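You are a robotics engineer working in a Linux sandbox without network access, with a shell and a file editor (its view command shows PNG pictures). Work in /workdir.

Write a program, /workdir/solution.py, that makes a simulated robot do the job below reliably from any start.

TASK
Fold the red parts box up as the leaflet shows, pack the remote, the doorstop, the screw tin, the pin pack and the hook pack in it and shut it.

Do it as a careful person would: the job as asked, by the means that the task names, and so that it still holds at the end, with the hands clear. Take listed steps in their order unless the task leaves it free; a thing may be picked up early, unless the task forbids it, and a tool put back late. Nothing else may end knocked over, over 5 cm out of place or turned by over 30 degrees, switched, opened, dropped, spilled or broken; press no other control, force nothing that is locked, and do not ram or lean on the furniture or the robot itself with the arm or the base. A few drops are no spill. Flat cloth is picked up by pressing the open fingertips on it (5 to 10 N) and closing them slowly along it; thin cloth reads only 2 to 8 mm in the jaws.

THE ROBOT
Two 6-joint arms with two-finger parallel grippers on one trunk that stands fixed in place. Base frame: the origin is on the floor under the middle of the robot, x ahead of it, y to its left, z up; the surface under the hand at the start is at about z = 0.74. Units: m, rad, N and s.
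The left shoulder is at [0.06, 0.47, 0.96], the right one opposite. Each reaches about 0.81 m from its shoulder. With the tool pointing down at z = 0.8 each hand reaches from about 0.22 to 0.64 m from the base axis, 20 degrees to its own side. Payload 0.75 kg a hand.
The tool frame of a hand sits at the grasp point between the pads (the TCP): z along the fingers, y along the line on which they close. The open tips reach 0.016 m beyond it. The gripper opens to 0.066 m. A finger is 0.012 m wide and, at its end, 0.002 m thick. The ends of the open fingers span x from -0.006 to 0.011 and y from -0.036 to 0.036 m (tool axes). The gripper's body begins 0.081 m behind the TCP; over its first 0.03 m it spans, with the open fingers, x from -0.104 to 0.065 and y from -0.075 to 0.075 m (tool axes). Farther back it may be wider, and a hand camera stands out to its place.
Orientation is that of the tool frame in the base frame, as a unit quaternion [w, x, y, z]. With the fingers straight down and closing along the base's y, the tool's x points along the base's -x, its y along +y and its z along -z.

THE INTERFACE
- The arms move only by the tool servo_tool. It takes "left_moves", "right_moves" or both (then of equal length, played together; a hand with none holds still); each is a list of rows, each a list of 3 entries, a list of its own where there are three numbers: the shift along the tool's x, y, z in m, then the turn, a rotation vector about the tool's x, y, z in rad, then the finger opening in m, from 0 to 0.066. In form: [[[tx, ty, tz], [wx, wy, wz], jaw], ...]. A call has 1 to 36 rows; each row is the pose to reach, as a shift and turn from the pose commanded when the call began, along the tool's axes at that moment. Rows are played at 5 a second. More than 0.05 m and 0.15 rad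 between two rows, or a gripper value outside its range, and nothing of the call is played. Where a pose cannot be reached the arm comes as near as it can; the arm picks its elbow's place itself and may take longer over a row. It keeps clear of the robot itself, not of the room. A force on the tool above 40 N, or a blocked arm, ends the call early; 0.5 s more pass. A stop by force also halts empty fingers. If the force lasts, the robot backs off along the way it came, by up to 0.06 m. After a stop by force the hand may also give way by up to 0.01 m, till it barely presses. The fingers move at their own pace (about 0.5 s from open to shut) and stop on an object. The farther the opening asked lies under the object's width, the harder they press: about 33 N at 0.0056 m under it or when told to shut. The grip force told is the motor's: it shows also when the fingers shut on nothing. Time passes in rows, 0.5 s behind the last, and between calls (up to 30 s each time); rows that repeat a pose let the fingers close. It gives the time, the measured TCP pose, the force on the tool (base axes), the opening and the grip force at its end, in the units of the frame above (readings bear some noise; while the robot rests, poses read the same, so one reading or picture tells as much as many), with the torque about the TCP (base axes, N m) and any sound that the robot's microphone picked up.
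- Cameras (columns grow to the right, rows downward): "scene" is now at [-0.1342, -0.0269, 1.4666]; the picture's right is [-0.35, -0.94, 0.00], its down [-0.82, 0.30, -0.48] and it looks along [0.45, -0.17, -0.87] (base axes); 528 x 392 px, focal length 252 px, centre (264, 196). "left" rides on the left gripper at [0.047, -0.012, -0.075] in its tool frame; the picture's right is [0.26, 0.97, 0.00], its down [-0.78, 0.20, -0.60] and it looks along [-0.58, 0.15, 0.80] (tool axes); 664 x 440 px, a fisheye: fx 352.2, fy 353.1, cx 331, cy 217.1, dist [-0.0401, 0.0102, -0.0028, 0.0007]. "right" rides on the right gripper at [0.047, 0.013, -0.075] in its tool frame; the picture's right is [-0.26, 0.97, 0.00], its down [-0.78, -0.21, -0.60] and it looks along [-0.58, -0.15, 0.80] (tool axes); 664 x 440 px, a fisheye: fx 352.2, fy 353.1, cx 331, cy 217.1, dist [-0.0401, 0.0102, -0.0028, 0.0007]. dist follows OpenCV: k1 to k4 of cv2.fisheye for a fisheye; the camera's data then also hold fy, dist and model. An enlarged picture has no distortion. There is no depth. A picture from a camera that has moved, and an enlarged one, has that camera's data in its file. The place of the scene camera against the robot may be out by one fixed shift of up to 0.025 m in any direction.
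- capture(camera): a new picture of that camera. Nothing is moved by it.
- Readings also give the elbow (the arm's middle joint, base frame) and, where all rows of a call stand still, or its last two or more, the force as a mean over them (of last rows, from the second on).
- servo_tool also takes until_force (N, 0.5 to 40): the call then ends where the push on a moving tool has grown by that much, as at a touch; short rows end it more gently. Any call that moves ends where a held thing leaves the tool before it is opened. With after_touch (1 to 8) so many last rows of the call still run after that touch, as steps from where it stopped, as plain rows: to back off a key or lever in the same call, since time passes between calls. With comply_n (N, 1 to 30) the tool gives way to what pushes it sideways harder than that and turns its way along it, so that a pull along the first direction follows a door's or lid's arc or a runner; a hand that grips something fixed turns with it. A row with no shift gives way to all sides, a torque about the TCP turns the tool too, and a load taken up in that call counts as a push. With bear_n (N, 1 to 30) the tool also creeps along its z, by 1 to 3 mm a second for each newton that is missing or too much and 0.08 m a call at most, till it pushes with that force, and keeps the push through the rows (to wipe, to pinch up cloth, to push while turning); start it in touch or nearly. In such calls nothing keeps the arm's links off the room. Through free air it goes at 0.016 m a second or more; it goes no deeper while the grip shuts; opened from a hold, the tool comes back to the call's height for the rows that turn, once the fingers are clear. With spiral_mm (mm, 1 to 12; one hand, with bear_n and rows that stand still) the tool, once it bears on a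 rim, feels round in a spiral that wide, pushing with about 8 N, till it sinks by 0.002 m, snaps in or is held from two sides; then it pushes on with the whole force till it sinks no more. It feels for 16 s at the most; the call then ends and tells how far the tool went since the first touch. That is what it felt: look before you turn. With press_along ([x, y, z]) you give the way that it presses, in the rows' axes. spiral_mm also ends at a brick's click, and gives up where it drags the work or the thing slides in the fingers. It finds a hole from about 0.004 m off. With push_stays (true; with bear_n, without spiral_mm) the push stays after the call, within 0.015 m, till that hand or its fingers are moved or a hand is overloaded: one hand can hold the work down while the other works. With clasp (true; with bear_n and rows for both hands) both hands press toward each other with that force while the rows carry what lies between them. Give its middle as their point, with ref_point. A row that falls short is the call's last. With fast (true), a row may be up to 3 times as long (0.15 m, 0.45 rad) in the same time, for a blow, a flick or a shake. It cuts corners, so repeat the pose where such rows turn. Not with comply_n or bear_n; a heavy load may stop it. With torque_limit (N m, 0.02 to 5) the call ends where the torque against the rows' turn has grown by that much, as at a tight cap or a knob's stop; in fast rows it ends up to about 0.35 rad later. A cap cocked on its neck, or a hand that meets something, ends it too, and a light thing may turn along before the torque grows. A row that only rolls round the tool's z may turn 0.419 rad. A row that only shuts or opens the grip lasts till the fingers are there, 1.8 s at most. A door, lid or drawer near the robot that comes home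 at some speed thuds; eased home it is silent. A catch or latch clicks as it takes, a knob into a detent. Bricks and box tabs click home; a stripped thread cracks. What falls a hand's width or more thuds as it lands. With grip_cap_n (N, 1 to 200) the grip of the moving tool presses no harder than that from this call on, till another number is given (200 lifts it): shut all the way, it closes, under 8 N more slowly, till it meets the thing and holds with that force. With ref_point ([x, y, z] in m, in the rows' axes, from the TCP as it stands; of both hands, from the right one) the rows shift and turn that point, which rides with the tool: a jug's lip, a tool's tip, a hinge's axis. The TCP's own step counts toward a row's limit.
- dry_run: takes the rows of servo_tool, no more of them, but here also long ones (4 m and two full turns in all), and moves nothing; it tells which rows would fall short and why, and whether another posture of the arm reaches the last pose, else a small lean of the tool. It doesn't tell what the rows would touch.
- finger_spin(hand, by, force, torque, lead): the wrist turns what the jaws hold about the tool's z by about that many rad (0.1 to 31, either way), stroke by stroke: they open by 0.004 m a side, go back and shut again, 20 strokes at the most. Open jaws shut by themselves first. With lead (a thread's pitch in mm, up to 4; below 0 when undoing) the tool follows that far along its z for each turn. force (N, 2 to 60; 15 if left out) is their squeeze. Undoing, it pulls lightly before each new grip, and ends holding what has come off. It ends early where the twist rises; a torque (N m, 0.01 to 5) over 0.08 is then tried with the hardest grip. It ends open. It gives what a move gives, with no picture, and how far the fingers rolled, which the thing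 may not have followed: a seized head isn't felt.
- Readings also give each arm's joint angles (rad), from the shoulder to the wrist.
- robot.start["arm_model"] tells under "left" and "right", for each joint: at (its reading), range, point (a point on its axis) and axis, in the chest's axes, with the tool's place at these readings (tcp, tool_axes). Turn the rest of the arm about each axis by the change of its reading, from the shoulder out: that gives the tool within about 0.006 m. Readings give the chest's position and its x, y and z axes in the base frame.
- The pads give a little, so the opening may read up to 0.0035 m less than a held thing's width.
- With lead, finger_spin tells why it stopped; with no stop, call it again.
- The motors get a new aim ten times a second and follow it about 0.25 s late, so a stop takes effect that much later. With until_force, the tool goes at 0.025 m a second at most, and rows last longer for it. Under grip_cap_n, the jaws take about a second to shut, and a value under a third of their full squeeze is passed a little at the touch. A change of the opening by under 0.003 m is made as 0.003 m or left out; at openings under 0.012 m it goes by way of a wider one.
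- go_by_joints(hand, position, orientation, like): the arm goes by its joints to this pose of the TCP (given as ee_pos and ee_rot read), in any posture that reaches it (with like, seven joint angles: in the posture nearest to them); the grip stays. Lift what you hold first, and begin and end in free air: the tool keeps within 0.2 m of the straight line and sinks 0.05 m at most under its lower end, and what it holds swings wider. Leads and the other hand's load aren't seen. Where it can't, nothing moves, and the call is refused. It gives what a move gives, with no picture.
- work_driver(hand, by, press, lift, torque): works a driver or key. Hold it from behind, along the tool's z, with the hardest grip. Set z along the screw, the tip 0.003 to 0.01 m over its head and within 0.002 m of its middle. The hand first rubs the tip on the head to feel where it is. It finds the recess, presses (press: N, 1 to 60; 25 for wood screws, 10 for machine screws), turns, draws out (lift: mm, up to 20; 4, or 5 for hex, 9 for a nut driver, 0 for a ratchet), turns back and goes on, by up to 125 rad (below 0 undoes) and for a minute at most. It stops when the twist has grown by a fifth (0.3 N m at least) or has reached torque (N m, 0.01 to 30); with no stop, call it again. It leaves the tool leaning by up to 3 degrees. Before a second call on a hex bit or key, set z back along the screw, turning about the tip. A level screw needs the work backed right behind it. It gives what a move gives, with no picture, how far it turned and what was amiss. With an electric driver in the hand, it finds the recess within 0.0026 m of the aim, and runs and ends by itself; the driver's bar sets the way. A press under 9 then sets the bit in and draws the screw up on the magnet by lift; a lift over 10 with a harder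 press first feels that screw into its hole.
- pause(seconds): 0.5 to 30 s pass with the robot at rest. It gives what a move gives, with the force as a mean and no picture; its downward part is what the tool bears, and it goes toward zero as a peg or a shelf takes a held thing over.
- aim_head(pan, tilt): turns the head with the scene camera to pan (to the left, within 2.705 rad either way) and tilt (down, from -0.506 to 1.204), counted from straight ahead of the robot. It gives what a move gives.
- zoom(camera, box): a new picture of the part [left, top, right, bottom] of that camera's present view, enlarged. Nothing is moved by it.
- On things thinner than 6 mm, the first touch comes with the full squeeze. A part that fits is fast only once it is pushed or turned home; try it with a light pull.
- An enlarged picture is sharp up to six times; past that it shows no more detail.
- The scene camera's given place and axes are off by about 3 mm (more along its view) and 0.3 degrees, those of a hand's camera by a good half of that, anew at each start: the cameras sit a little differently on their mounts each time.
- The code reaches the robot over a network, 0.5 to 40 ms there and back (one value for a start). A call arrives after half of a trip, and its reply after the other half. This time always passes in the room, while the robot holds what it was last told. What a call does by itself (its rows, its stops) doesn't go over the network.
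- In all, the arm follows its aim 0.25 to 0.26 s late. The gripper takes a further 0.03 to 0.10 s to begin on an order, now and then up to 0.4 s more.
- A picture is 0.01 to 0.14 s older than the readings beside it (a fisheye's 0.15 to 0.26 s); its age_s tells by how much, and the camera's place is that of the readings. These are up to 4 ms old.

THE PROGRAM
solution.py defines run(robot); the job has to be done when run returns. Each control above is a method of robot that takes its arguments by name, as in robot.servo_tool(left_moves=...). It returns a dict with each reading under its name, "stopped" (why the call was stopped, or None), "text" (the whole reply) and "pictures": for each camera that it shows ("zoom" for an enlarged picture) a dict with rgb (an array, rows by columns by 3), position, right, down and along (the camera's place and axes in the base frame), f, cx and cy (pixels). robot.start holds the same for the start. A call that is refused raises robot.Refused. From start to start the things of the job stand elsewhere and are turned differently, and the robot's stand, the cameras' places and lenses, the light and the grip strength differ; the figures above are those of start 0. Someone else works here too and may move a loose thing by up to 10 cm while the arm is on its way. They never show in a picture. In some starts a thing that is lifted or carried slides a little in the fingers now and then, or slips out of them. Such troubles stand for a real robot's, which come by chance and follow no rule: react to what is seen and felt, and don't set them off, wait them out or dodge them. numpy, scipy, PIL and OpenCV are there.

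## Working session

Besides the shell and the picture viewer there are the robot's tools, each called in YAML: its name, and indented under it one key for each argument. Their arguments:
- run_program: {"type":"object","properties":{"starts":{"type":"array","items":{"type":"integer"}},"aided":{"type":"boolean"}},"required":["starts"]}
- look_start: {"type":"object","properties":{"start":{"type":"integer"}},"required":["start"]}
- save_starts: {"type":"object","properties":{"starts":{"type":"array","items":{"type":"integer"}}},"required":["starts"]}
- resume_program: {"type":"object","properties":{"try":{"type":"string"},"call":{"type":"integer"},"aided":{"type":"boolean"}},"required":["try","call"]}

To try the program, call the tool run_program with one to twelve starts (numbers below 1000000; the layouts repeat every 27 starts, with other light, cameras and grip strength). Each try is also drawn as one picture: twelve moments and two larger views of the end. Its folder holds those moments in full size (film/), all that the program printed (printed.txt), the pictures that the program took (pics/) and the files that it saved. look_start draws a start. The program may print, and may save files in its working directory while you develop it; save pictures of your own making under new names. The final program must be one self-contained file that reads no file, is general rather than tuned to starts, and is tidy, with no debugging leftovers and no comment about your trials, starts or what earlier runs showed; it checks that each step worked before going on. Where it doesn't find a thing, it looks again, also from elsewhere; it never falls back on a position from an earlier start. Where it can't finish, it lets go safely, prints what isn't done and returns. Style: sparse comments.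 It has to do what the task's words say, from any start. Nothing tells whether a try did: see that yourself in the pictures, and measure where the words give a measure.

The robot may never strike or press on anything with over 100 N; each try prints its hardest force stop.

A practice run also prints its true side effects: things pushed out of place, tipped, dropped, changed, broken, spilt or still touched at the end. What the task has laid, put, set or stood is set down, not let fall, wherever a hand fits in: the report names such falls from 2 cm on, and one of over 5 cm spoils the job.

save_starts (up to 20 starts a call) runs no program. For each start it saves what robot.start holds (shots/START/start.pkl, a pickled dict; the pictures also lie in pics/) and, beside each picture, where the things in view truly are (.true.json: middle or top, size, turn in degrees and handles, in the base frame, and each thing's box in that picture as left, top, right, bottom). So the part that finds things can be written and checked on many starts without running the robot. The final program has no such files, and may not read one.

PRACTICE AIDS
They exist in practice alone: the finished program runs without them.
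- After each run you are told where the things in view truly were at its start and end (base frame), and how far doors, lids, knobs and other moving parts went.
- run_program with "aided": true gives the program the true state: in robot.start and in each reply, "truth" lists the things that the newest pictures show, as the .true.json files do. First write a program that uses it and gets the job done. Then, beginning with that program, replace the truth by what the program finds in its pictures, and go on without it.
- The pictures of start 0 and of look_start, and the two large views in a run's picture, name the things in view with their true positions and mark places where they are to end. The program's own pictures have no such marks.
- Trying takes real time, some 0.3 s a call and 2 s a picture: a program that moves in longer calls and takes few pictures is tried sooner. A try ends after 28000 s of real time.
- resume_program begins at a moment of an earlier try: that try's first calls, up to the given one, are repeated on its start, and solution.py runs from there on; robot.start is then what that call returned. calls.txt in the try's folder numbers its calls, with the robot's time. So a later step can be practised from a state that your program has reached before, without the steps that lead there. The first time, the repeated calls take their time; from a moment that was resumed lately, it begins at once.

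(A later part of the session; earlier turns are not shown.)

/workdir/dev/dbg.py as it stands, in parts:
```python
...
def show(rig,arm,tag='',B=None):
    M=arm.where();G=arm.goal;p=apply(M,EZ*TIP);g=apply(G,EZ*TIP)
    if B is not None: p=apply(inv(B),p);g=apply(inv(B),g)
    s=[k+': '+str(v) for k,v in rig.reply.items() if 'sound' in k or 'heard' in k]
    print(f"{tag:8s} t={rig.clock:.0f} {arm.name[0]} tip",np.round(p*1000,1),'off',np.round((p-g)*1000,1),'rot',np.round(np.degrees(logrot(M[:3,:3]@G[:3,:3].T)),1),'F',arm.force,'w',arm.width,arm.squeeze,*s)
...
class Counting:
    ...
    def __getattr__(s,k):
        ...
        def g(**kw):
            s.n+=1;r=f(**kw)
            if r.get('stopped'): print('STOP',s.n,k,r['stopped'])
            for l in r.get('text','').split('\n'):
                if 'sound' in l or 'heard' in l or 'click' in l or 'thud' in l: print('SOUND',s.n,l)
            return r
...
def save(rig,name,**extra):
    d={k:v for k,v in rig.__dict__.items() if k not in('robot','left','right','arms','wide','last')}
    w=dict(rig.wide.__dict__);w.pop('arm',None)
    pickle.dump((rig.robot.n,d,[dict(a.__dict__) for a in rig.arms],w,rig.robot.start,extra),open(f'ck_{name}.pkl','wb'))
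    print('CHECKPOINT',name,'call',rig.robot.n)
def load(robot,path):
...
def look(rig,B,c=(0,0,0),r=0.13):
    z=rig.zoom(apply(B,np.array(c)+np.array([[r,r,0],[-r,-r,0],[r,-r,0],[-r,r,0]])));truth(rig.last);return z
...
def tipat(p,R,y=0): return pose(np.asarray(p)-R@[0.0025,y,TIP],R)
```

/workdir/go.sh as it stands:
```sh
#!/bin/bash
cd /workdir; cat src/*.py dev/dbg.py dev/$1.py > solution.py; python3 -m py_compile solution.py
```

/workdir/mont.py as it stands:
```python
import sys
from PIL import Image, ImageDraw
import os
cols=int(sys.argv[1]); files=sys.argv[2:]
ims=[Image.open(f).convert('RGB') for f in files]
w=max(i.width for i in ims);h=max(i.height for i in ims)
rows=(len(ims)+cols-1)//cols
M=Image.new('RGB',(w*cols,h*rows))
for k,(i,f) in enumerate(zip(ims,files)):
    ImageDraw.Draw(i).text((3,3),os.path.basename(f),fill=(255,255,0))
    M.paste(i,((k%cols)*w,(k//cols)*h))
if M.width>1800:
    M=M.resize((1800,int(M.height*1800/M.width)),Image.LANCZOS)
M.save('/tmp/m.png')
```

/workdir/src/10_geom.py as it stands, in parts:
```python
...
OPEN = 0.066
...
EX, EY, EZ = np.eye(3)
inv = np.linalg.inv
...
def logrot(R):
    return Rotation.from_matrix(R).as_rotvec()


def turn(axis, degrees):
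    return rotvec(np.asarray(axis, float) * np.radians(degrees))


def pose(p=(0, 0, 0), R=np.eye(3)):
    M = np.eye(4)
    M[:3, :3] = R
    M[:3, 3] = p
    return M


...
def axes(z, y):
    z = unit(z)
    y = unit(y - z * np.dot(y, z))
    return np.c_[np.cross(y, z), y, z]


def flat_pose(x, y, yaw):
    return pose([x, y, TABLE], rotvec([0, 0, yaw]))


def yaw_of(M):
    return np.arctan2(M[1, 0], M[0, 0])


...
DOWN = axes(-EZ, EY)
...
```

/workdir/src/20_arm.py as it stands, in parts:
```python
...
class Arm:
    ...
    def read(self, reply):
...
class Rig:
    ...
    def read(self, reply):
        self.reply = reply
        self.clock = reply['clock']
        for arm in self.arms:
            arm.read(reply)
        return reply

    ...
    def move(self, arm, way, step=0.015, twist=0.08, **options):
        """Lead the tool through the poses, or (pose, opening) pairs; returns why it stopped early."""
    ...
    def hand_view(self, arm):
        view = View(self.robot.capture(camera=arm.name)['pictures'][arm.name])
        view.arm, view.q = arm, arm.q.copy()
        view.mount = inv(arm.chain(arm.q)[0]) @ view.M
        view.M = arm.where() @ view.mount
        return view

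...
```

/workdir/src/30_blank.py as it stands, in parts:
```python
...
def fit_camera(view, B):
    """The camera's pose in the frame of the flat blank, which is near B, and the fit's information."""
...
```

View /tmp/m.png

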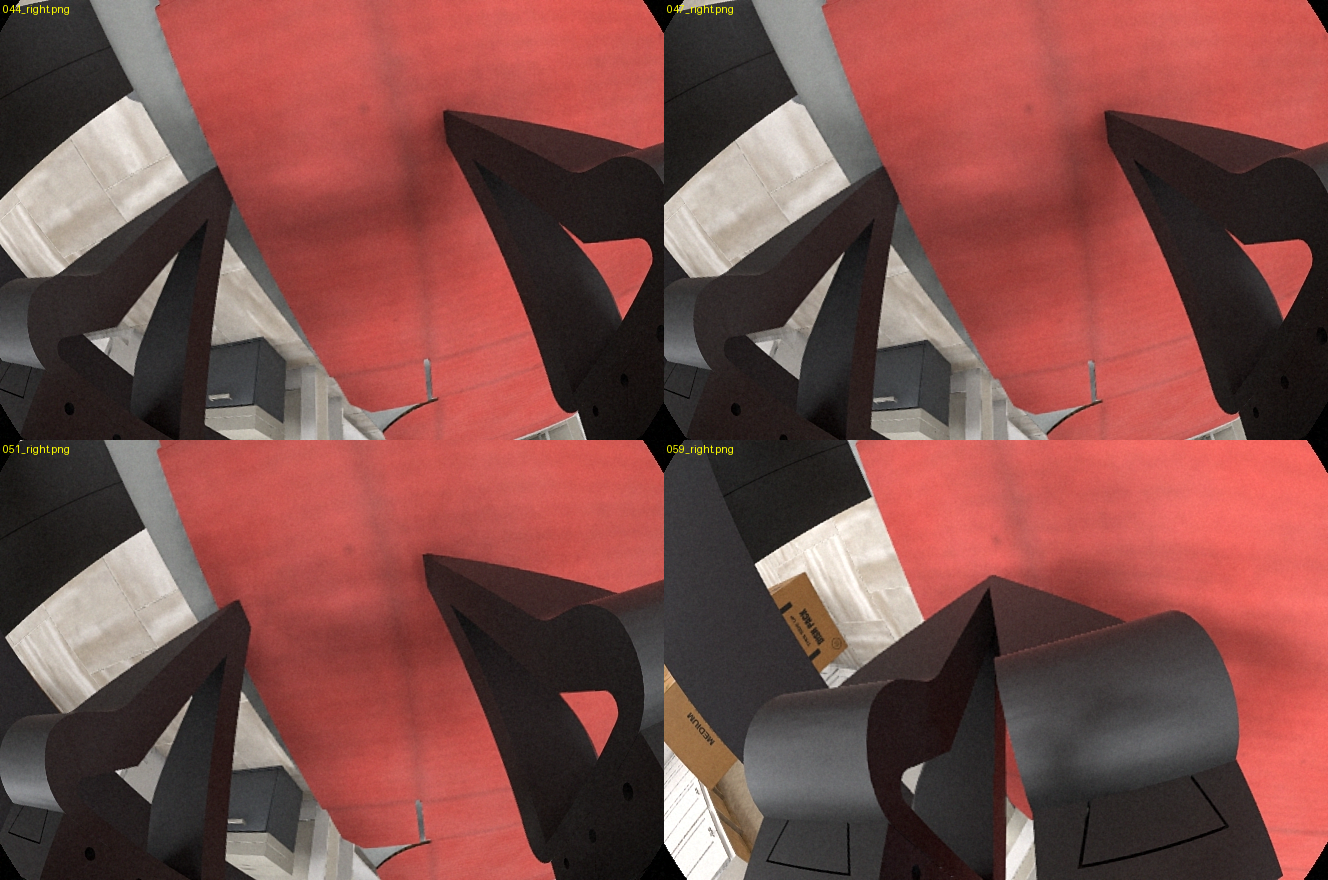

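```bash
cd /workdir; cat > dev/e4.py <<'EOF'
def run(robot):
    rig,e=load(robot,'/workdir/runs/007_start4/ck_cal.pkl');L,R=rig.arms;B=e['B']
    R0=axes(-EZ,EX)
    def P(tilt,jaw,z,x=-.090,cmd=None): return (B@tipat([x,0.0,z],turn(EY,tilt)@R0,jaw/2+.0015),jaw if cmd is None else cmd)
    rig.move(R,[P(0,OPEN,.02,0)]);rig.move(R,[P(0,OPEN,-.003,0)],step=.003);show(rig,R,'touch',B)
    rig.move(R,[P(0,OPEN,-.003,-.03)],step=.004);show(rig,R,'drag',B)
    rig.move(R,[P(0,OPEN,.15,-.03)]);view=rig.hand_view(R);M=fit_camera(view,B@pose([-.03,0,0]))[0];B=view.M@inv(M);print(B[:3,3]);B=flat_pose(*B[:2,3],yaw_of(B))
    look(rig,B,(-.1,0,0),.1)
    rig.move(R,[P(-8,OPEN,.03)])
    save(rig,'over',B=B)
    rig.move(R,[P(-8,OPEN,.012)],step=.008);show(rig,R,'low',B)
    rig.move(R,[P(-8,OPEN,-.004)],step=.003);show(rig,R,'touch',B);rig.hand_view(R)
    R.jaw=0
    rig.move(R,[P(-8,OPEN,-.004,cmd=0)]*2,grip_cap_n=3);show(rig,R,'pinch',B);rig.hand_view(R)
    for t in (-4,0,5,10,20,30):
        rig.move(R,[P(t,.062,-.004,-.091,0)],twist=.03);show(rig,R,f'roll{t}',B);look(rig,B,(-.1,0,0),.1)
        if t in(0,30): rig.hand_view(R)
EOF
./go.sh e4
```

```text
(no output)
```

resume_program:
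  try: "007_start4"
  call: 33
  aided: true

```text
start 4: the program ran to its end; ended at 58 s after 26 calls; force stops 0; side effects: none; picture: runs/010_start4/film.png
truly, at the start (base frame, m): red parts box middle [0.404, -0.175, 0.741], turned 174.0 degrees; remote middle [0.368, 0.081, 0.749], turned 91.0 degrees; red parts box inside top [0.404, -0.177, 0.743], turned 174.0 degrees; doorstop middle [0.33, 0.168, 0.751], turned -145.0 degrees; screw tin middle [0.478, 0.163, 0.75], turned -118.0 degrees; pin pack middle [0.584, 0.048, 0.75], turned 72.0 degrees; hook pack middle [0.697, 0.181, 0.75], turned 92.0 degrees; red parts box right side middle [0.277, -0.162, 0.741], turned to 0.0 degrees (shut 90.0, open 0.0); red parts box right front ear middle [0.289, -0.045, 0.741], turned to -0.0 degrees (shut 90.0, open 0.0); red parts box front wall middle [0.416, -0.057, 0.741], turned to -0.0 degrees (shut 90.0, open 0.0); red parts box right back ear middle [0.265, -0.279, 0.741], turned to 0.0 degrees (shut 90.0, open 0.0); red parts box back wall middle [0.393, -0.293, 0.741], turned to -0.0 degrees (shut 90.0, open 0.0); red parts box wall top middle [0.419, -0.027, 0.741], turned to -0.0 degrees (shut 90.0, open 0.0); red parts box inner wall middle [0.422, 0.002, 0.741], turned to -0.0 degrees (shut 90.0, open 0.0); red parts box left side middle [0.532, -0.188, 0.741], turned to 0.0 degrees (shut 90.0, open 0.0); red parts box left front ear middle [0.544, -0.071, 0.741], turned to -0.0 degrees (shut 90.0, open 0.0)
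truly, at the end (base frame, m): red parts box middle [0.383, -0.171, 0.742], turned 176.0 degrees; remote middle [0.368, 0.081, 0.749], turned 91.0 degrees; red parts box inside top [0.383, -0.173, 0.743], turned 176.0 degrees; doorstop middle [0.33, 0.168, 0.751], turned -145.0 degrees; screw tin middle [0.478, 0.163, 0.75], turned -118.0 degrees; pin pack middle [0.584, 0.048, 0.75], turned 72.0 degrees; hook pack middle [0.697, 0.181, 0.75], turned 92.0 degrees; red parts box right side middle [0.255, -0.163, 0.742], turned to 0.0 degrees (shut 90.0, open 0.0); red parts box right back ear middle [0.247, -0.28, 0.742], turned to 0.0 degrees (shut 90.0, open 0.0); red parts box right front ear middle [0.263, -0.046, 0.742], turned to 0.0 degrees (shut 90.0, open 0.0); red parts box back wall middle [0.375, -0.289, 0.742], turned to -0.0 degrees (shut 90.0, open 0.0); red parts box front wall middle [0.39, -0.053, 0.742], turned to 0.0 degrees (shut 90.0, open 0.0); red parts box wall top middle [0.392, -0.023, 0.742], turned to -0.0 degrees (shut 90.0, open 0.0); red parts box inner wall middle [0.394, 0.006, 0.742], turned to -0.0 degrees (shut 90.0, open 0.0); red parts box right lid wing middle [0.25, -0.398, 0.742], turned to 0.0 degrees (shut 90.0, open 0.0); red parts box left side middle [0.511, -0.179, 0.742], turned to 0.0 degrees (shut 90.0, open 0.0)
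truly, parts that move: red parts box right side turns from 90 (shut) to 0 (open) degrees: 0 at the start, 0 to 0 on the way, 0 at the end; red parts box right front ear turns from 90 (shut) to 0 (open) degrees: -0 at the start, -0 to -0 on the way, 0 at the end; red parts box front wall turns from 90 (shut) to 0 (open) degrees: -0 at the start, -0 to -0 on the way, 0 at the end; red parts box right back ear turns from 90 (shut) to 0 (open) degrees: 0 at the start, 0 to 0 on the way, 0 at the end; red parts box back wall turns from 90 (shut) to 0 (open) degrees: -0 at the start, -0 to -0 on the way, -0 at the end; red parts box wall top turns from 90 (shut) to 0 (open) degrees: -0 at the start, -0 to -0 on the way, -0 at the end; red parts box inner wall turns from 90 (shut) to 0 (open) degrees: -0 at the start, -0 to -0 on the way, -0 at the end; red parts box left side turns from 90 (shut) to 0 (open) degrees: 0 at the start, 0 to 0 on the way, 0 at the end
ip [-57.9  -2.5   1.3] off [6.6 0.  4.3] rot [ 0.6 -0.8 -0.7] F [8.8 4.7 2.1] w 0.0655 0.0
[ 0.3788 -0.1726  0.7429]
   TRUTH box [0.383, -0.171, 0.742] yaw 176.0 tilt 0; right side=0; back wall=-0; front wall=0; right back ear=0; right front ear=0; wall top=-0; left side=0; inner wall=-0; left back ear=0
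CHECKPOINT over call 40
low      t=44 r tip [-124.2   -3.3   18.6] off [-0.  -0.8 11.4] rot [ 0.  -0.   0.1] F [1.8 1.  3.8] w 0.0661 0.1
touch    t=44 r tip [-124.5   -3.3   18.5] off [-0.3 -0.8 27.3] rot [-0.  -0.   0.1] F [1.6 1.8 3.8] w 0.0661 0.0
pinch    t=50 r tip [-125.5   -4.5   16.5] off [-1.3 -2.  25.3] rot [-0.2  0.1  0.1] F [0.1 0.7 1.6] w 0.0 5.4
roll-4   t=51 r tip [-124.2   -3.8   19.6] off [-0.8 -1.3 25.9] rot [-0.1  0.1  0.1] F [-3.5 -5.4  1.5] w 0.0 4.8
   TRUTH box [0.383, -0.171, 0.742] yaw 176.0 tilt 0; right side=0; right back ear=0; right front ear=0; back wall=-0; front wall=0; wall top=-0; inner wall=-0; right lid wing=0; left side=0
roll0    t=52 r tip [-124.    -3.7   22.6] off [-0.5 -1.2 26.6] rot [-0.  -0.1  0.1] F [-5.3 -6.7  2.5] w 0.0 4.8
   TRUTH box [0.383, -0.171, 0.742] yaw 176.0 tilt 0; right side=0; right back ear=0; right front ear=0; back wall=-0; front wall=0; wall top=-0; inner wall=-0; right lid wing=0; left side=0
roll5    t=53 r tip [-124.1   -4.    25.4] off [-0.7 -1.5 26.6] rot [-0.1 -0.2  0.2] F [-5.  -6.2  1.8] w 0.0 4.6
   TRUTH box [0.383, -0.171, 0.742] yaw 176.0 tilt 0; right side=0; right back ear=0; right front ear=0; back wall=-0; front wall=0; wall top=-0; inner wall=-0; right lid wing=0; left side=0
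roll10   t=54 r tip [-123.4   -3.4   28.1] off [-0.4 -0.9 26.4] rot [-0.2 -0.2  0.3] F [-5.1 -5.8  1.9] w 0.0 5.2
   TRUTH box [0.383, -0.171, 0.742] yaw 176.0 tilt 0; right side=0; right back ear=0; right front ear=0; back wall=-0; front wall=0; wall top=-0; inner wall=-0; right lid wing=0; left side=0
roll20   t=56 r tip [-122.3   -2.9   34.1] off [-0.7 -0.4 27. ] rot [ 0.1 -0.1  0.4] F [-6.1 -7.   2.9] w 0.0 4.7
   TRUTH box [0.383, -0.171, 0.742] yaw 176.0 tilt 0; right side=0; right back ear=0; right front ear=0; back wall=-0; front wall=0; wall top=-0; inner wall=-0; right lid wing=0; left side=0
roll30   t=58 r tip [-119.4   -3.2   39.3] off [-0.2 -0.7 27.1] rot [ 0.2 -0.1  0.3] F [-6.5 -6.   2.4] w 0.0 5.0
   TRUTH box [0.383, -0.171, 0.742] yaw 176.0 tilt 0; right side=0; right back ear=0; right front ear=0; back wall=-0; front wall=0; wall top=-0; inner wall=-0; right lid wing=0; left side=0
```

```bash
cd /workdir; head -8 runs/010_start4/printed.txt; cat runs/010_start4/calls.txt | tail -28 | head -12
```

```text
touch    t=35 r tip [-31.   -0.4   1.4] off [3.5 2.1 4.4] rot [ 0.6 -0.5 -0.1] F [ 0.6 -0.5  8.7] w 0.0661 0.0
drag     t=37 r tip [-57.9  -2.5   1.3] off [6.6 0.  4.3] rot [ 0.6 -0.8 -0.7] F [8.8 4.7 2.1] w 0.0655 0.0
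[ 0.3788 -0.1726  0.7429]
   TRUTH box [0.383, -0.171, 0.742] yaw 176.0 tilt 0; right side=0; back wall=-0; front wall=0; right back ear=0; right front ear=0; wall top=-0; left side=0; inner wall=-0; left back ear=0
CHECKPOINT over call 40
low      t=44 r tip [-124.2   -3.3   18.6] off [-0.  -0.8 11.4] rot [ 0.  -0.   0.1] F [1.8 1.  3.8] w 0.0661 0.1
touch    t=44 r tip [-124.5   -3.3   18.5] off [-0.3 -0.8 27.3] rot [-0.  -0.   0.1] F [1.6 1.8 3.8] w 0.0661 0.0
pinch    t=50 r tip [-125.5   -4.5   16.5] off [-1.3 -2.  25.3] rot [-0.2  0.1  0.1] F [0.1 0.7 1.6] w 0.0 5.4
32 28.4 s capture
33 30.9 s go_by_joints
34 32.8 s servo_tool
35 34.9 s servo_tool
36 37.1 s servo_tool
37 39.8 s servo_tool
38 39.8 s capture
39 39.9 s zoom
40 42.6 s servo_tool
41 43.6 s servo_tool
42 44.5 s servo_tool
43 44.5 s capture
```

```bash
cd /workdir; python3 - <<'EOF'
s=open('dev/dbg.py').read()
s=s.replace("""                if 'sound' in l or 'heard' in l or 'click' in l or 'thud' in l: print('SOUND',s.n,l)""","""                if k in('servo_tool','go_by_joints','pause') and not l.startswith(('clock','left_','right_','chest','head pan','right joints allow','left joints allow','stops so far','stopped in')): print('NOTE',s.n,l,[x for x in r if not x.startswith(('clock','left','right','chest','head','text','truth','pictures','stopped'))])""")
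open('dev/dbg.py','w').write(s)
EOF
cat > dev/e4.py <<'EOF'
def run(robot):
    rig,e=load(robot,'/workdir/runs/010_start4/ck_over.pkl');L,R=rig.arms;B=e['B']
    R0=axes(-EZ,EX)
    def P(tilt,jaw,z,x=-.090,cmd=None): return (B@tipat([x,0.0,z],turn(EY,tilt)@R0,jaw/2+.0015),jaw if cmd is None else cmd)
    rig.move(R,[P(-8,OPEN,.0)],step=.008);show(rig,R,'low',B)
    rig.move(R,[pose([.36,-.2,.9],DOWN)])
    def dry(M):
        D=inv(R.command)@M
        r=robot.dry_run(right_moves=[[D[:3,3].tolist(),logrot(D[:3,:3]).tolist(),0.066]]);return r
    r=dry(pose([.1,-.2,.8],DOWN));print(r)
    for z in (.76,.8,.84,.88,.92):
      for spin in (0,90):
        o=''
        for x in np.arange(.12,.3,.02):
            t=dry(pose([x,-.2,z],turn(EZ,spin)@DOWN))['text'];o+='X' if 'short' in t and 'row 1' in t else '.'
        print(z,spin,o,t[:100])
EOF
./go.sh e4
```

```text
(no output)
```

resume_program:
  try: "010_start4"
  call: 40

```text
start 4: the program ran to its end; ended at 50 s after 93 calls; force stops 0; side effects: none; picture: runs/011_start4/film.png
truly, at the start (base frame, m): red parts box middle [0.404, -0.175, 0.741], turned 174.0 degrees; remote middle [0.368, 0.081, 0.749], turned 91.0 degrees; red parts box inside top [0.404, -0.177, 0.743], turned 174.0 degrees; doorstop middle [0.33, 0.168, 0.751], turned -145.0 degrees; screw tin middle [0.478, 0.163, 0.75], turned -118.0 degrees; pin pack middle [0.584, 0.048, 0.75], turned 72.0 degrees; hook pack middle [0.697, 0.181, 0.75], turned 92.0 degrees; red parts box right side middle [0.277, -0.162, 0.741], turned to 0.0 degrees (shut 90.0, open 0.0); red parts box right front ear middle [0.289, -0.045, 0.741], turned to -0.0 degrees (shut 90.0, open 0.0); red parts box front wall middle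 [0.416, -0.057, 0.741], turned to -0.0 degrees (shut 90.0, open 0.0); red parts box right back ear middle [0.265, -0.279, 0.741], turned to 0.0 degrees (shut 90.0, open 0.0); red parts box back wall middle [0.393, -0.293, 0.741], turned to -0.0 degrees (shut 90.0, open 0.0); red parts box wall top middle [0.419, -0.027, 0.741], turned to -0.0 degrees (shut 90.0, open 0.0); red parts box inner wall middle [0.422, 0.002, 0.741], turned to -0.0 degrees (shut 90.0, open 0.0); red parts box left side middle [0.532, -0.188, 0.741], turned to 0.0 degrees (shut 90.0, open 0.0); red parts box left front ear middle [0.544, -0.071, 0.741], turned to -0.0 degrees (shut 90.0, open 0.0)
truly, at the end (base frame, m): red parts box middle [0.383, -0.171, 0.742], turned 176.0 degrees; remote middle [0.368, 0.081, 0.749], turned 91.0 degrees; red parts box inside top [0.383, -0.173, 0.743], turned 176.0 degrees; doorstop middle [0.33, 0.168, 0.751], turned -145.0 degrees; screw tin middle [0.478, 0.163, 0.75], turned -118.0 degrees; pin pack middle [0.584, 0.048, 0.75], turned 72.0 degrees; hook pack middle [0.697, 0.181, 0.75], turned 92.0 degrees; red parts box back wall middle [0.375, -0.289, 0.742], turned to -0.0 degrees (shut 90.0, open 0.0); red parts box right side middle [0.255, -0.163, 0.742], turned to 0.0 degrees (shut 90.0, open 0.0); red parts box right back ear middle [0.247, -0.28, 0.742], turned to 0.0 degrees (shut 90.0, open 0.0); red parts box front wall middle [0.39, -0.053, 0.742], turned to 0.0 degrees (shut 90.0, open 0.0); red parts box left side middle [0.511, -0.179, 0.742], turned to 0.0 degrees (shut 90.0, open 0.0); red parts box left back ear middle [0.503, -0.297, 0.742], turned to 0.0 degrees (shut 90.0, open 0.0); red parts box wall top middle [0.392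, -0.023, 0.742], turned to -0.0 degrees (shut 90.0, open 0.0); red parts box right front ear middle [0.263, -0.046, 0.742], turned to 0.0 degrees (shut 90.0, open 0.0); red parts box lid middle [0.368, -0.402, 0.741], turned to 0.0 degrees (shut 90.0, open 0.0)
truly, parts that move: red parts box right side turns from 90 (shut) to 0 (open) degrees: 0 at the start, 0 to 0 on the way, 0 at the end; red parts box right front ear turns from 90 (shut) to 0 (open) degrees: -0 at the start, -0 to -0 on the way, 0 at the end; red parts box front wall turns from 90 (shut) to 0 (open) degrees: -0 at the start, -0 to -0 on the way, 0 at the end; red parts box right back ear turns from 90 (shut) to 0 (open) degrees: 0 at the start, 0 to 0 on the way, 0 at the end; red parts box back wall turns from 90 (shut) to 0 (open) degrees: -0 at the start, -0 to -0 on the way, -0 at the end; red parts box wall top turns from 90 (shut) to 0 (open) degrees: -0 at the start, -0 to -0 on the way, -0 at the end; red parts box inner wall turns from 90 (shut) to 0 (open) degrees: -0 at the start, -0 to -0 on the way, -0 at the end; red parts box left side turns from 90 (shut) to 0 (open) degrees: 0 at the start, 0 to 0 on the way, 0 at the end
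NOTE 41 right hand out of reach, approached as far as the arm can: row 2 (row 2: the arm would meet the robot's body; short by 0.009 m and 0.0 rad) []
low      t=44 r tip [-124.6   -3.2   18.9] off [-0.5 -0.7 23.7] rot [-0. -0. -0.] F [1.8 0.9 3.8] w 0.0661 0.0
{'stopped': None, 'text': "right hand would fall short: row 1 (row 1: the arm would meet the robot's body; short by 0.078 m and 0.017 rad; no clear posture reaches the last pose from here)", 'right hand would fall short': "row 1 (row 1: the arm would meet the robot's body; short by 0.078 m and 0.017 rad; no clear posture reaches the last pose from here)", 'pictures': {}}
0.76 0 XXXXX.... every row is in reach
0.76 90 XXXXXX... every row is in reach
0.8 0 XXXX..... every row is in reach
0.8 90 XXXXXX... every row is in reach
0.84 0 ......... every row is in reach
0.84 90 ......... every row is in reach
0.88 0 ......... every row is in reach
0.88 90 ......... every row is in reach
0.92 0 ......... every row is in reach
0.92 90 ......... every row is in reach
```

```bash
cd /workdir; ls; ls runs | tail -20; wc -l src/*.py dev/*.py; cat go.sh last.sh
```

```text
__pycache__
dev
go.sh
last.sh
mont.py
pics
rect.py
runs
shots
solution.py
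src
start0
002_start4
003_start9
004_start9
005_start18
005_start4
005_start9
006_start4
007_start4
008_start4
009_start4
010_start4
011_start4
  150 src/10_geom.py
  203 src/20_arm.py
  119 src/30_blank.py
   85 dev/base.py
   67 dev/dbg.py
   25 dev/e1.py
   32 dev/e2.py
   33 dev/e3.py
   16 dev/e4.py
   48 dev/fit1.py
   27 dev/kin.py
  805 total
#!/bin/bash
cd /workdir; cat src/*.py dev/dbg.py dev/$1.py > solution.py; python3 -m py_compile solution.py
#!/bin/bash
# last.sh cols n : print log of last run and montage of its last n pictures
cd /workdir; d=$(ls -td runs/* | head -1); echo $d; [ -n "$3" ] && tail -n $3 $d/printed.txt
python3 mont.py $1 $(ls $d/pics/*.png | sort -V | tail -n $2)
```

```bash
cd /workdir; cat src/10_geom.py src/20_arm.py
```

```text
import cv2
import numpy as np
from scipy import ndimage
from scipy.spatial.transform import Rotation

TABLE = 0.74
OPEN = 0.066
TIP = 0.016
EX, EY, EZ = np.eye(3)
inv = np.linalg.inv
norm = np.linalg.norm


class Failed(Exception):
    pass


def skew(a):
    return np.array([[0, -a[2], a[1]], [a[2], 0, -a[0]], [-a[1], a[0], 0]])


def rotvec(v):
    a = norm(v)
    if a < 1e-12:
        return np.eye(3)
    k = skew(np.asarray(v) / a)
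    return np.eye(3) + np.sin(a) * k + (1 - np.cos(a)) * k @ k


def logrot(R):
    return Rotation.from_matrix(R).as_rotvec()


def turn(axis, degrees):
    return rotvec(np.asarray(axis, float) * np.radians(degrees))


def pose(p=(0, 0, 0), R=np.eye(3)):
    M = np.eye(4)
    M[:3, :3] = R
    M[:3, 3] = p
    return M


def about(point, axis, degrees):
    R = turn(axis, degrees)
    return pose(point - R @ point, R)


def apply(M, X):
    return np.asarray(X) @ M[:3, :3].T + M[:3, 3]


def unit(v):
    return np.asarray(v, float) / norm(v)


def axes(z, y):
    z = unit(z)
    y = unit(y - z * np.dot(y, z))
    return np.c_[np.cross(y, z), y, z]


def flat_pose(x, y, yaw):
    return pose([x, y, TABLE], rotvec([0, 0, yaw]))


def yaw_of(M):
    return np.arctan2(M[1, 0], M[0, 0])


def cosd(a):
    return np.cos(np.radians(a))


def sind(a):
    return np.sin(np.radians(a))


def wrap(a, period=2 * np.pi):
    return (a + period / 2) % period - period / 2


def fit(off, x, soft, steps=4):
    """Gauss-Newton on off(x) = (residuals, prior terms); residuals beyond soft count less."""
    x = np.array(x, float)
    for _ in range(steps):
        r, prior = off(x)
        both = np.r_[r, prior]
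        J = np.array([np.concatenate(off(x + d)) - both for d in np.eye(len(x)) * 1e-5]).T / 1e-5
        weight = np.r_[1 / (1 + (r / soft) ** 2), np.ones(len(prior))]
        information = J.T @ (J * weight[:, None])
        x -= np.linalg.solve(information + 1e-6 * np.eye(len(x)), J.T @ (weight * both))
    return x, off(x)[0], information


DOWN = axes(-EZ, EY)


class View:
    """A picture with its camera."""

    def __init__(self, pic):
        self.rgb = pic['rgb']
        U, _, V = np.linalg.svd(np.c_[pic['right'], pic['down'], pic['along']])
        self.M = pose(pic['position'], U @ V)
        self.f = np.array([pic['f'], pic.get('fy', pic['f'])])
        self.c = np.array([pic['cx'], pic['cy']])
        self.k = pic['dist'] if pic.get('model') == 'fisheye' else None
        f = self.rgb.astype(np.float32)
        self.lum = f.mean(2)
        self.red = cv2.GaussianBlur(f[..., 0] - (f[..., 1] + f[..., 2]) / 2, (0, 0), 0.7)

    def bend(self, t):
        k, t2 = self.k, t * t
        return t * (1 + t2 * (k[0] + t2 * (k[1] + t2 * (k[2] + t2 * k[3]))))

    def project(self, X, M=None):
        M = self.M if M is None else M
        d = (X - M[:3, 3]) @ M[:3, :3]
        if self.k is None:
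            s = 1 / np.maximum(d[..., 2], 1e-3)
        else:
            r = np.maximum(np.hypot(d[..., 0], d[..., 1]), 1e-9)
            s = self.bend(np.minimum(np.arctan2(r, d[..., 2]), 1.6)) / r
        return d[..., :2] * s[..., None] * self.f + self.c

    def rays(self, uv):
        m = (np.asarray(uv, float) - self.c) / self.f
        r = np.maximum(norm(m, axis=-1, keepdims=True), 1e-9)
        t = np.arctan(r) if self.k is None else r
        for _ in range(0 if self.k is None else 6):
            t = t + r - self.bend(t)
        return np.concatenate([m / r * np.sin(t), np.cos(t)], -1) @ self.M[:3, :3].T

    def on_plane(self, uv, z):
        d = self.rays(uv)
        return self.M[:3, 3] + d * (z - self.M[2, 3]) / d[..., 2:]

    def holds(self, uv, margin=0):
        h, w = self.lum.shape
        return (uv[..., 0] > margin) & (uv[..., 0] < w - margin) & (uv[..., 1] > margin) & (uv[..., 1] < h - margin)

    def warp(self, X):
        uv = self.project(X).astype(np.float32)
        return cv2.remap(self.rgb, uv[..., 0] - 0.5, uv[..., 1] - 0.5, cv2.INTER_LINEAR), self.holds(uv, 1)


def sample(image, uv):
    return ndimage.map_coordinates(image, [uv[..., 1] - 0.5, uv[..., 0] - 0.5], order=1, mode='nearest')


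JOINTS = [0, 1, 3, 4, 5, 6]
# Joint offsets, tool shift and turn, base shift and turn, sag under gravity.
ERROR_SPREAD = np.array([.02, .015, .015, .04, .04, .03] + [.003] * 3 + [.015] * 3 + [.01] * 3 + [.006] * 3
                        + [.03, .03, .12, .12])


class Arm:
    """Kinematics of one arm, with the errors of its readings and the lag of its soft joints."""

    def __init__(self, name, start):
        m = start['arm_model'][name]
        chest = np.array(start['chest position'])
        self.name = name
        self.at = np.array(m['at'])[JOINTS]
        self.points = np.array(m['point'])[JOINTS] + chest
        self.axes = np.array([unit(m['axis'][j]) for j in JOINTS])
        self.limits = np.array(m['range'])[JOINTS]
        self.cross = [(skew(a), skew(a) @ skew(a)) for a in self.axes]
        U, _, V = np.linalg.svd(np.array(m['tool_axes']).T)
        self.home = pose(np.array(m['tcp']) + chest, U @ V)
        self.error = np.zeros(len(ERROR_SPREAD))
        self.lag = np.array([[0, .0022], [.045, .012], [.026, .008], [.03, .003], [.035, .003], [0, .003]])
        self.lag_notes = []
        self.slide = np.zeros(6)
        self.trim = np.zeros(6)
        self.read(start)
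        self.jaw = min(max(self.width, 0), OPEN)
        self.restart()

    def read(self, reply):
        self.q = np.array(reply[self.name + '_joint angles'])[JOINTS]
        w, x, y, z = reply[self.name + '_ee_rot']
        self.reading = pose(reply[self.name + '_ee_pos'], Rotation.from_quat([x, y, z, w]).as_matrix())
        M, J, _, _ = self.chain(self.q)
        off = np.r_[self.reading[:3, 3] - M[:3, 3], 0.1 * logrot(self.reading[:3, :3] @ M[:3, :3].T)]
        J[3:] *= 0.1
        self.q = self.q + np.linalg.solve(J.T @ J + 0.03 * np.eye(6), J.T @ off)
        self.width = reply[self.name + '_grip_width']
        self.squeeze = reply[self.name + '_finger_force']
        self.force = np.array(reply[self.name + '_ft_force'])

    def restart(self):
        self.command = self.reading.copy()
        self.q_goal = self.q.copy()
        self.goal = self.where()

    def chain(self, q):
        R, p = np.eye(3), np.zeros(3)
        A, P = np.empty((6, 3)), np.empty((6, 3))
        for j, d in enumerate(q - self.at):
            A[j], P[j] = R @ self.axes[j], R @ self.points[j] + p
            R = R @ (np.eye(3) + np.sin(d) * self.cross[j][0] + (1 - np.cos(d)) * self.cross[j][1])
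            p = P[j] - R @ self.points[j]
        M = pose(p, R) @ self.home
        return M, np.r_[np.cross(A, M[:3, 3] - P).T, A.T], A, P

    def levers(self, q):
        M, _, A, P = self.chain(q)
        d = M[:3, 3] - 0.12 * M[:3, 2] - P
        d[1] = 0.7 * d[1] + 0.6 * (P[2] - P[1])
        return (A[:, 1] * d[:, 0] - A[:, 0] * d[:, 1]) * [0, 1, 1, 1, 1, 0]

    def true_pose(self, q, error=None, levers=None):
        e = self.error if error is None else error
        levers = self.levers(q) if levers is None else levers
        M = self.chain(q + e[:6] + np.r_[0, e[18:], 0] * levers)[0] @ pose(e[6:9], rotvec(e[9:12]))
        R = rotvec(e[15:18])
        return pose(e[12:15] + self.points[1] - R @ self.points[1], R) @ M

    def where(self):
        return self.true_pose(self.q)

    def solve(self, M, q):
        """Joint readings at which the tool truly is at M, and by how much that falls short."""
        for _ in range(40):
            F = self.true_pose(q)
            off = np.r_[M[:3, 3] - F[:3, 3], 0.3 * logrot(M[:3, :3] @ F[:3, :3].T)]
            miss = norm(off)
            if miss < 5e-5:
                break
            J = self.chain(q + self.error[:6])[1]
            J[3:] *= 0.3
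            step = np.linalg.solve(J.T @ J + (1e-6 + 0.02 * miss ** 2) * np.eye(6), J.T @ off)
            q = np.clip(q + step * min(1, 0.4 / abs(step).max()), self.limits[:, 0], self.limits[:, 1])
        return q, miss

    def aim(self, q, slide):
        return self.chain(q - self.lag[:, 0] * self.levers(q) + self.lag[:, 1] * slide + self.trim)[0]

    def note_lag(self):
        """Refit gravity sag and friction from where a free move came to rest."""
        X = np.c_[self.levers(self.q_goal), -self.slide]
        self.lag_notes.append((X, self.q - self.q_goal - self.trim + (X * self.lag).sum(1), self.lag.copy()))
        X, y, lags = map(np.array, zip(*self.lag_notes))
        weight = 0.004 / np.array([0.015, 0.003])
        for j in range(6):
            A = np.r_[X[:, j], np.diag(weight)]
            self.lag[j] = np.linalg.lstsq(A, np.r_[y[:, j], weight * lags[0, j]], rcond=None)[0]


def between(A, B, step, twist):
    d = logrot(A[:3, :3].T @ B[:3, :3])
    n = max(1, int(np.ceil(max(norm(B[:3, 3] - A[:3, 3]) / step, norm(d) / twist) - 1e-6)))
    return [pose(A[:3, 3] + (B[:3, 3] - A[:3, 3]) * k / n, A[:3, :3] @ rotvec(d * k / n)) for k in range(1, n + 1)]


class Rig:
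    """The robot, moved in true poses."""

    def __init__(self, robot):
        self.robot = robot
        self.left, self.right = self.arms = [Arm(name, robot.start) for name in ('left', 'right')]
        self.clock = robot.start['clock']
        self.scene_shift = np.eye(4)
        self.sounds = []

    def read(self, reply):
        self.reply = reply
        self.clock = reply['clock']
        for arm in self.arms:
            arm.read(reply)
        return reply

    def travel(self, arm, M, q):
        """Free move by the joints to M, in the posture nearest to q."""
        q, miss = arm.solve(M, q)
        if miss > 0.002:
            raise Failed('a pose is out of reach')
        arm.slide, arm.trim = np.clip((q - arm.q) / 0.02, -1, 1), np.zeros(6)
        aim = arm.aim(q, arm.slide)
        x, y, z, w = Rotation.from_matrix(aim[:3, :3]).as_quat()
        self.read(self.robot.go_by_joints(hand=arm.name, position=aim[:3, 3].tolist(), orientation=[w, x, y, z],
                                          like=np.insert(q, 2, 0).tolist()))
        arm.command, arm.goal, arm.q_goal = aim, M, q

    def plan(self, arm, way, step, twist):
        rows, A, jaw, q, slide = [], arm.goal, arm.jaw, arm.q_goal, arm.slide
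        for item in way:
            B, to_jaw = item if isinstance(item, tuple) else (item, jaw)
            line = between(A, B, step, twist)
            for k, M in enumerate(line):
                q_next, miss = arm.solve(M, q)
                if miss > 0.004:
                    raise Failed('a pose is out of reach')
                slide = np.clip(slide * 0.985 + (q_next - q) / 0.003, -1, 1)
                q = q_next
                rows.append((arm.aim(q, slide), jaw + (to_jaw - jaw) * (k + 1) / len(line), M, q, slide))
            A, jaw = B, to_jaw
        return rows

    def move(self, arm, way, step=0.015, twist=0.08, **options):
        """Lead the tool through the poses, or (pose, opening) pairs; returns why it stopped early."""
        rows = self.plan(arm, way, step, twist)
        for first in range(0, len(rows), 36):
            part, back = rows[first:first + 36], inv(arm.command)
            moves = [[(back @ r[0])[:3, 3].tolist(), logrot((back @ r[0])[:3, :3]).tolist(), float(r[1])] for r in part]
            reply = self.read(self.robot.servo_tool(**{arm.name + '_moves': moves}, **options))
            arm.command, arm.jaw, arm.goal, arm.q_goal, arm.slide = part[-1]
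            if reply['stopped']:
                arm.restart()
                return reply['stopped']

    def settle(self, arm, within=0.001, tries=3):
        """In free air: trim the aim until the tool rests at its goal."""
        for _ in range(tries):
            if norm(apply(arm.where(), EZ * TIP) - apply(arm.goal, EZ * TIP)) < within:
                return
            off = arm.q_goal - arm.q
            arm.trim = np.clip(arm.trim + 0.8 * off, -0.02, 0.02)
            arm.slide = np.clip(arm.slide + off / 0.003, -1, 1)
            self.move(arm, [arm.goal])

    def hand_view(self, arm):
        view = View(self.robot.capture(camera=arm.name)['pictures'][arm.name])
        view.arm, view.q = arm, arm.q.copy()
        view.mount = inv(arm.chain(arm.q)[0]) @ view.M
        view.M = arm.where() @ view.mount
        return view

    def aim_head(self, X):
        d = X - self.robot.start['pictures']['scene']['position']
        self.read(self.robot.aim_head(pan=float(np.arctan2(d[1], d[0])), tilt=float(np.arctan2(-d[2], norm(d[:2])))))
        return self.scene_view()

    def scene_view(self):
        self.wide = View(self.robot.capture(camera='scene')['pictures']['scene'])
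        self.wide.M = self.scene_shift @ self.wide.M
        self.wide.given = inv(self.scene_shift) @ self.wide.M
        return self.wide

    def zoom(self, X, margin=4):
        """Enlarged scene picture that holds the points X."""
        uv = self.wide.project(np.asarray(X), self.scene_shift @ self.wide.given)
        h, w = self.wide.lum.shape
        half = min(max(np.max(np.ptp(uv, axis=0) / [w, h]) / 2 + margin / w, 1 / 12), 0.5) * np.array([w, h])
        middle = np.clip((uv.min(0) + uv.max(0)) / 2, half, [w, h] - half)
        self.last = self.robot.zoom(camera='scene', box=[int(round(v)) for v in (*(middle - half), *(middle + half))])
        view = View(self.last['pictures']['zoom'])
        view.arm, view.given = None, view.M
        view.M = self.scene_shift @ view.M
        return view
```

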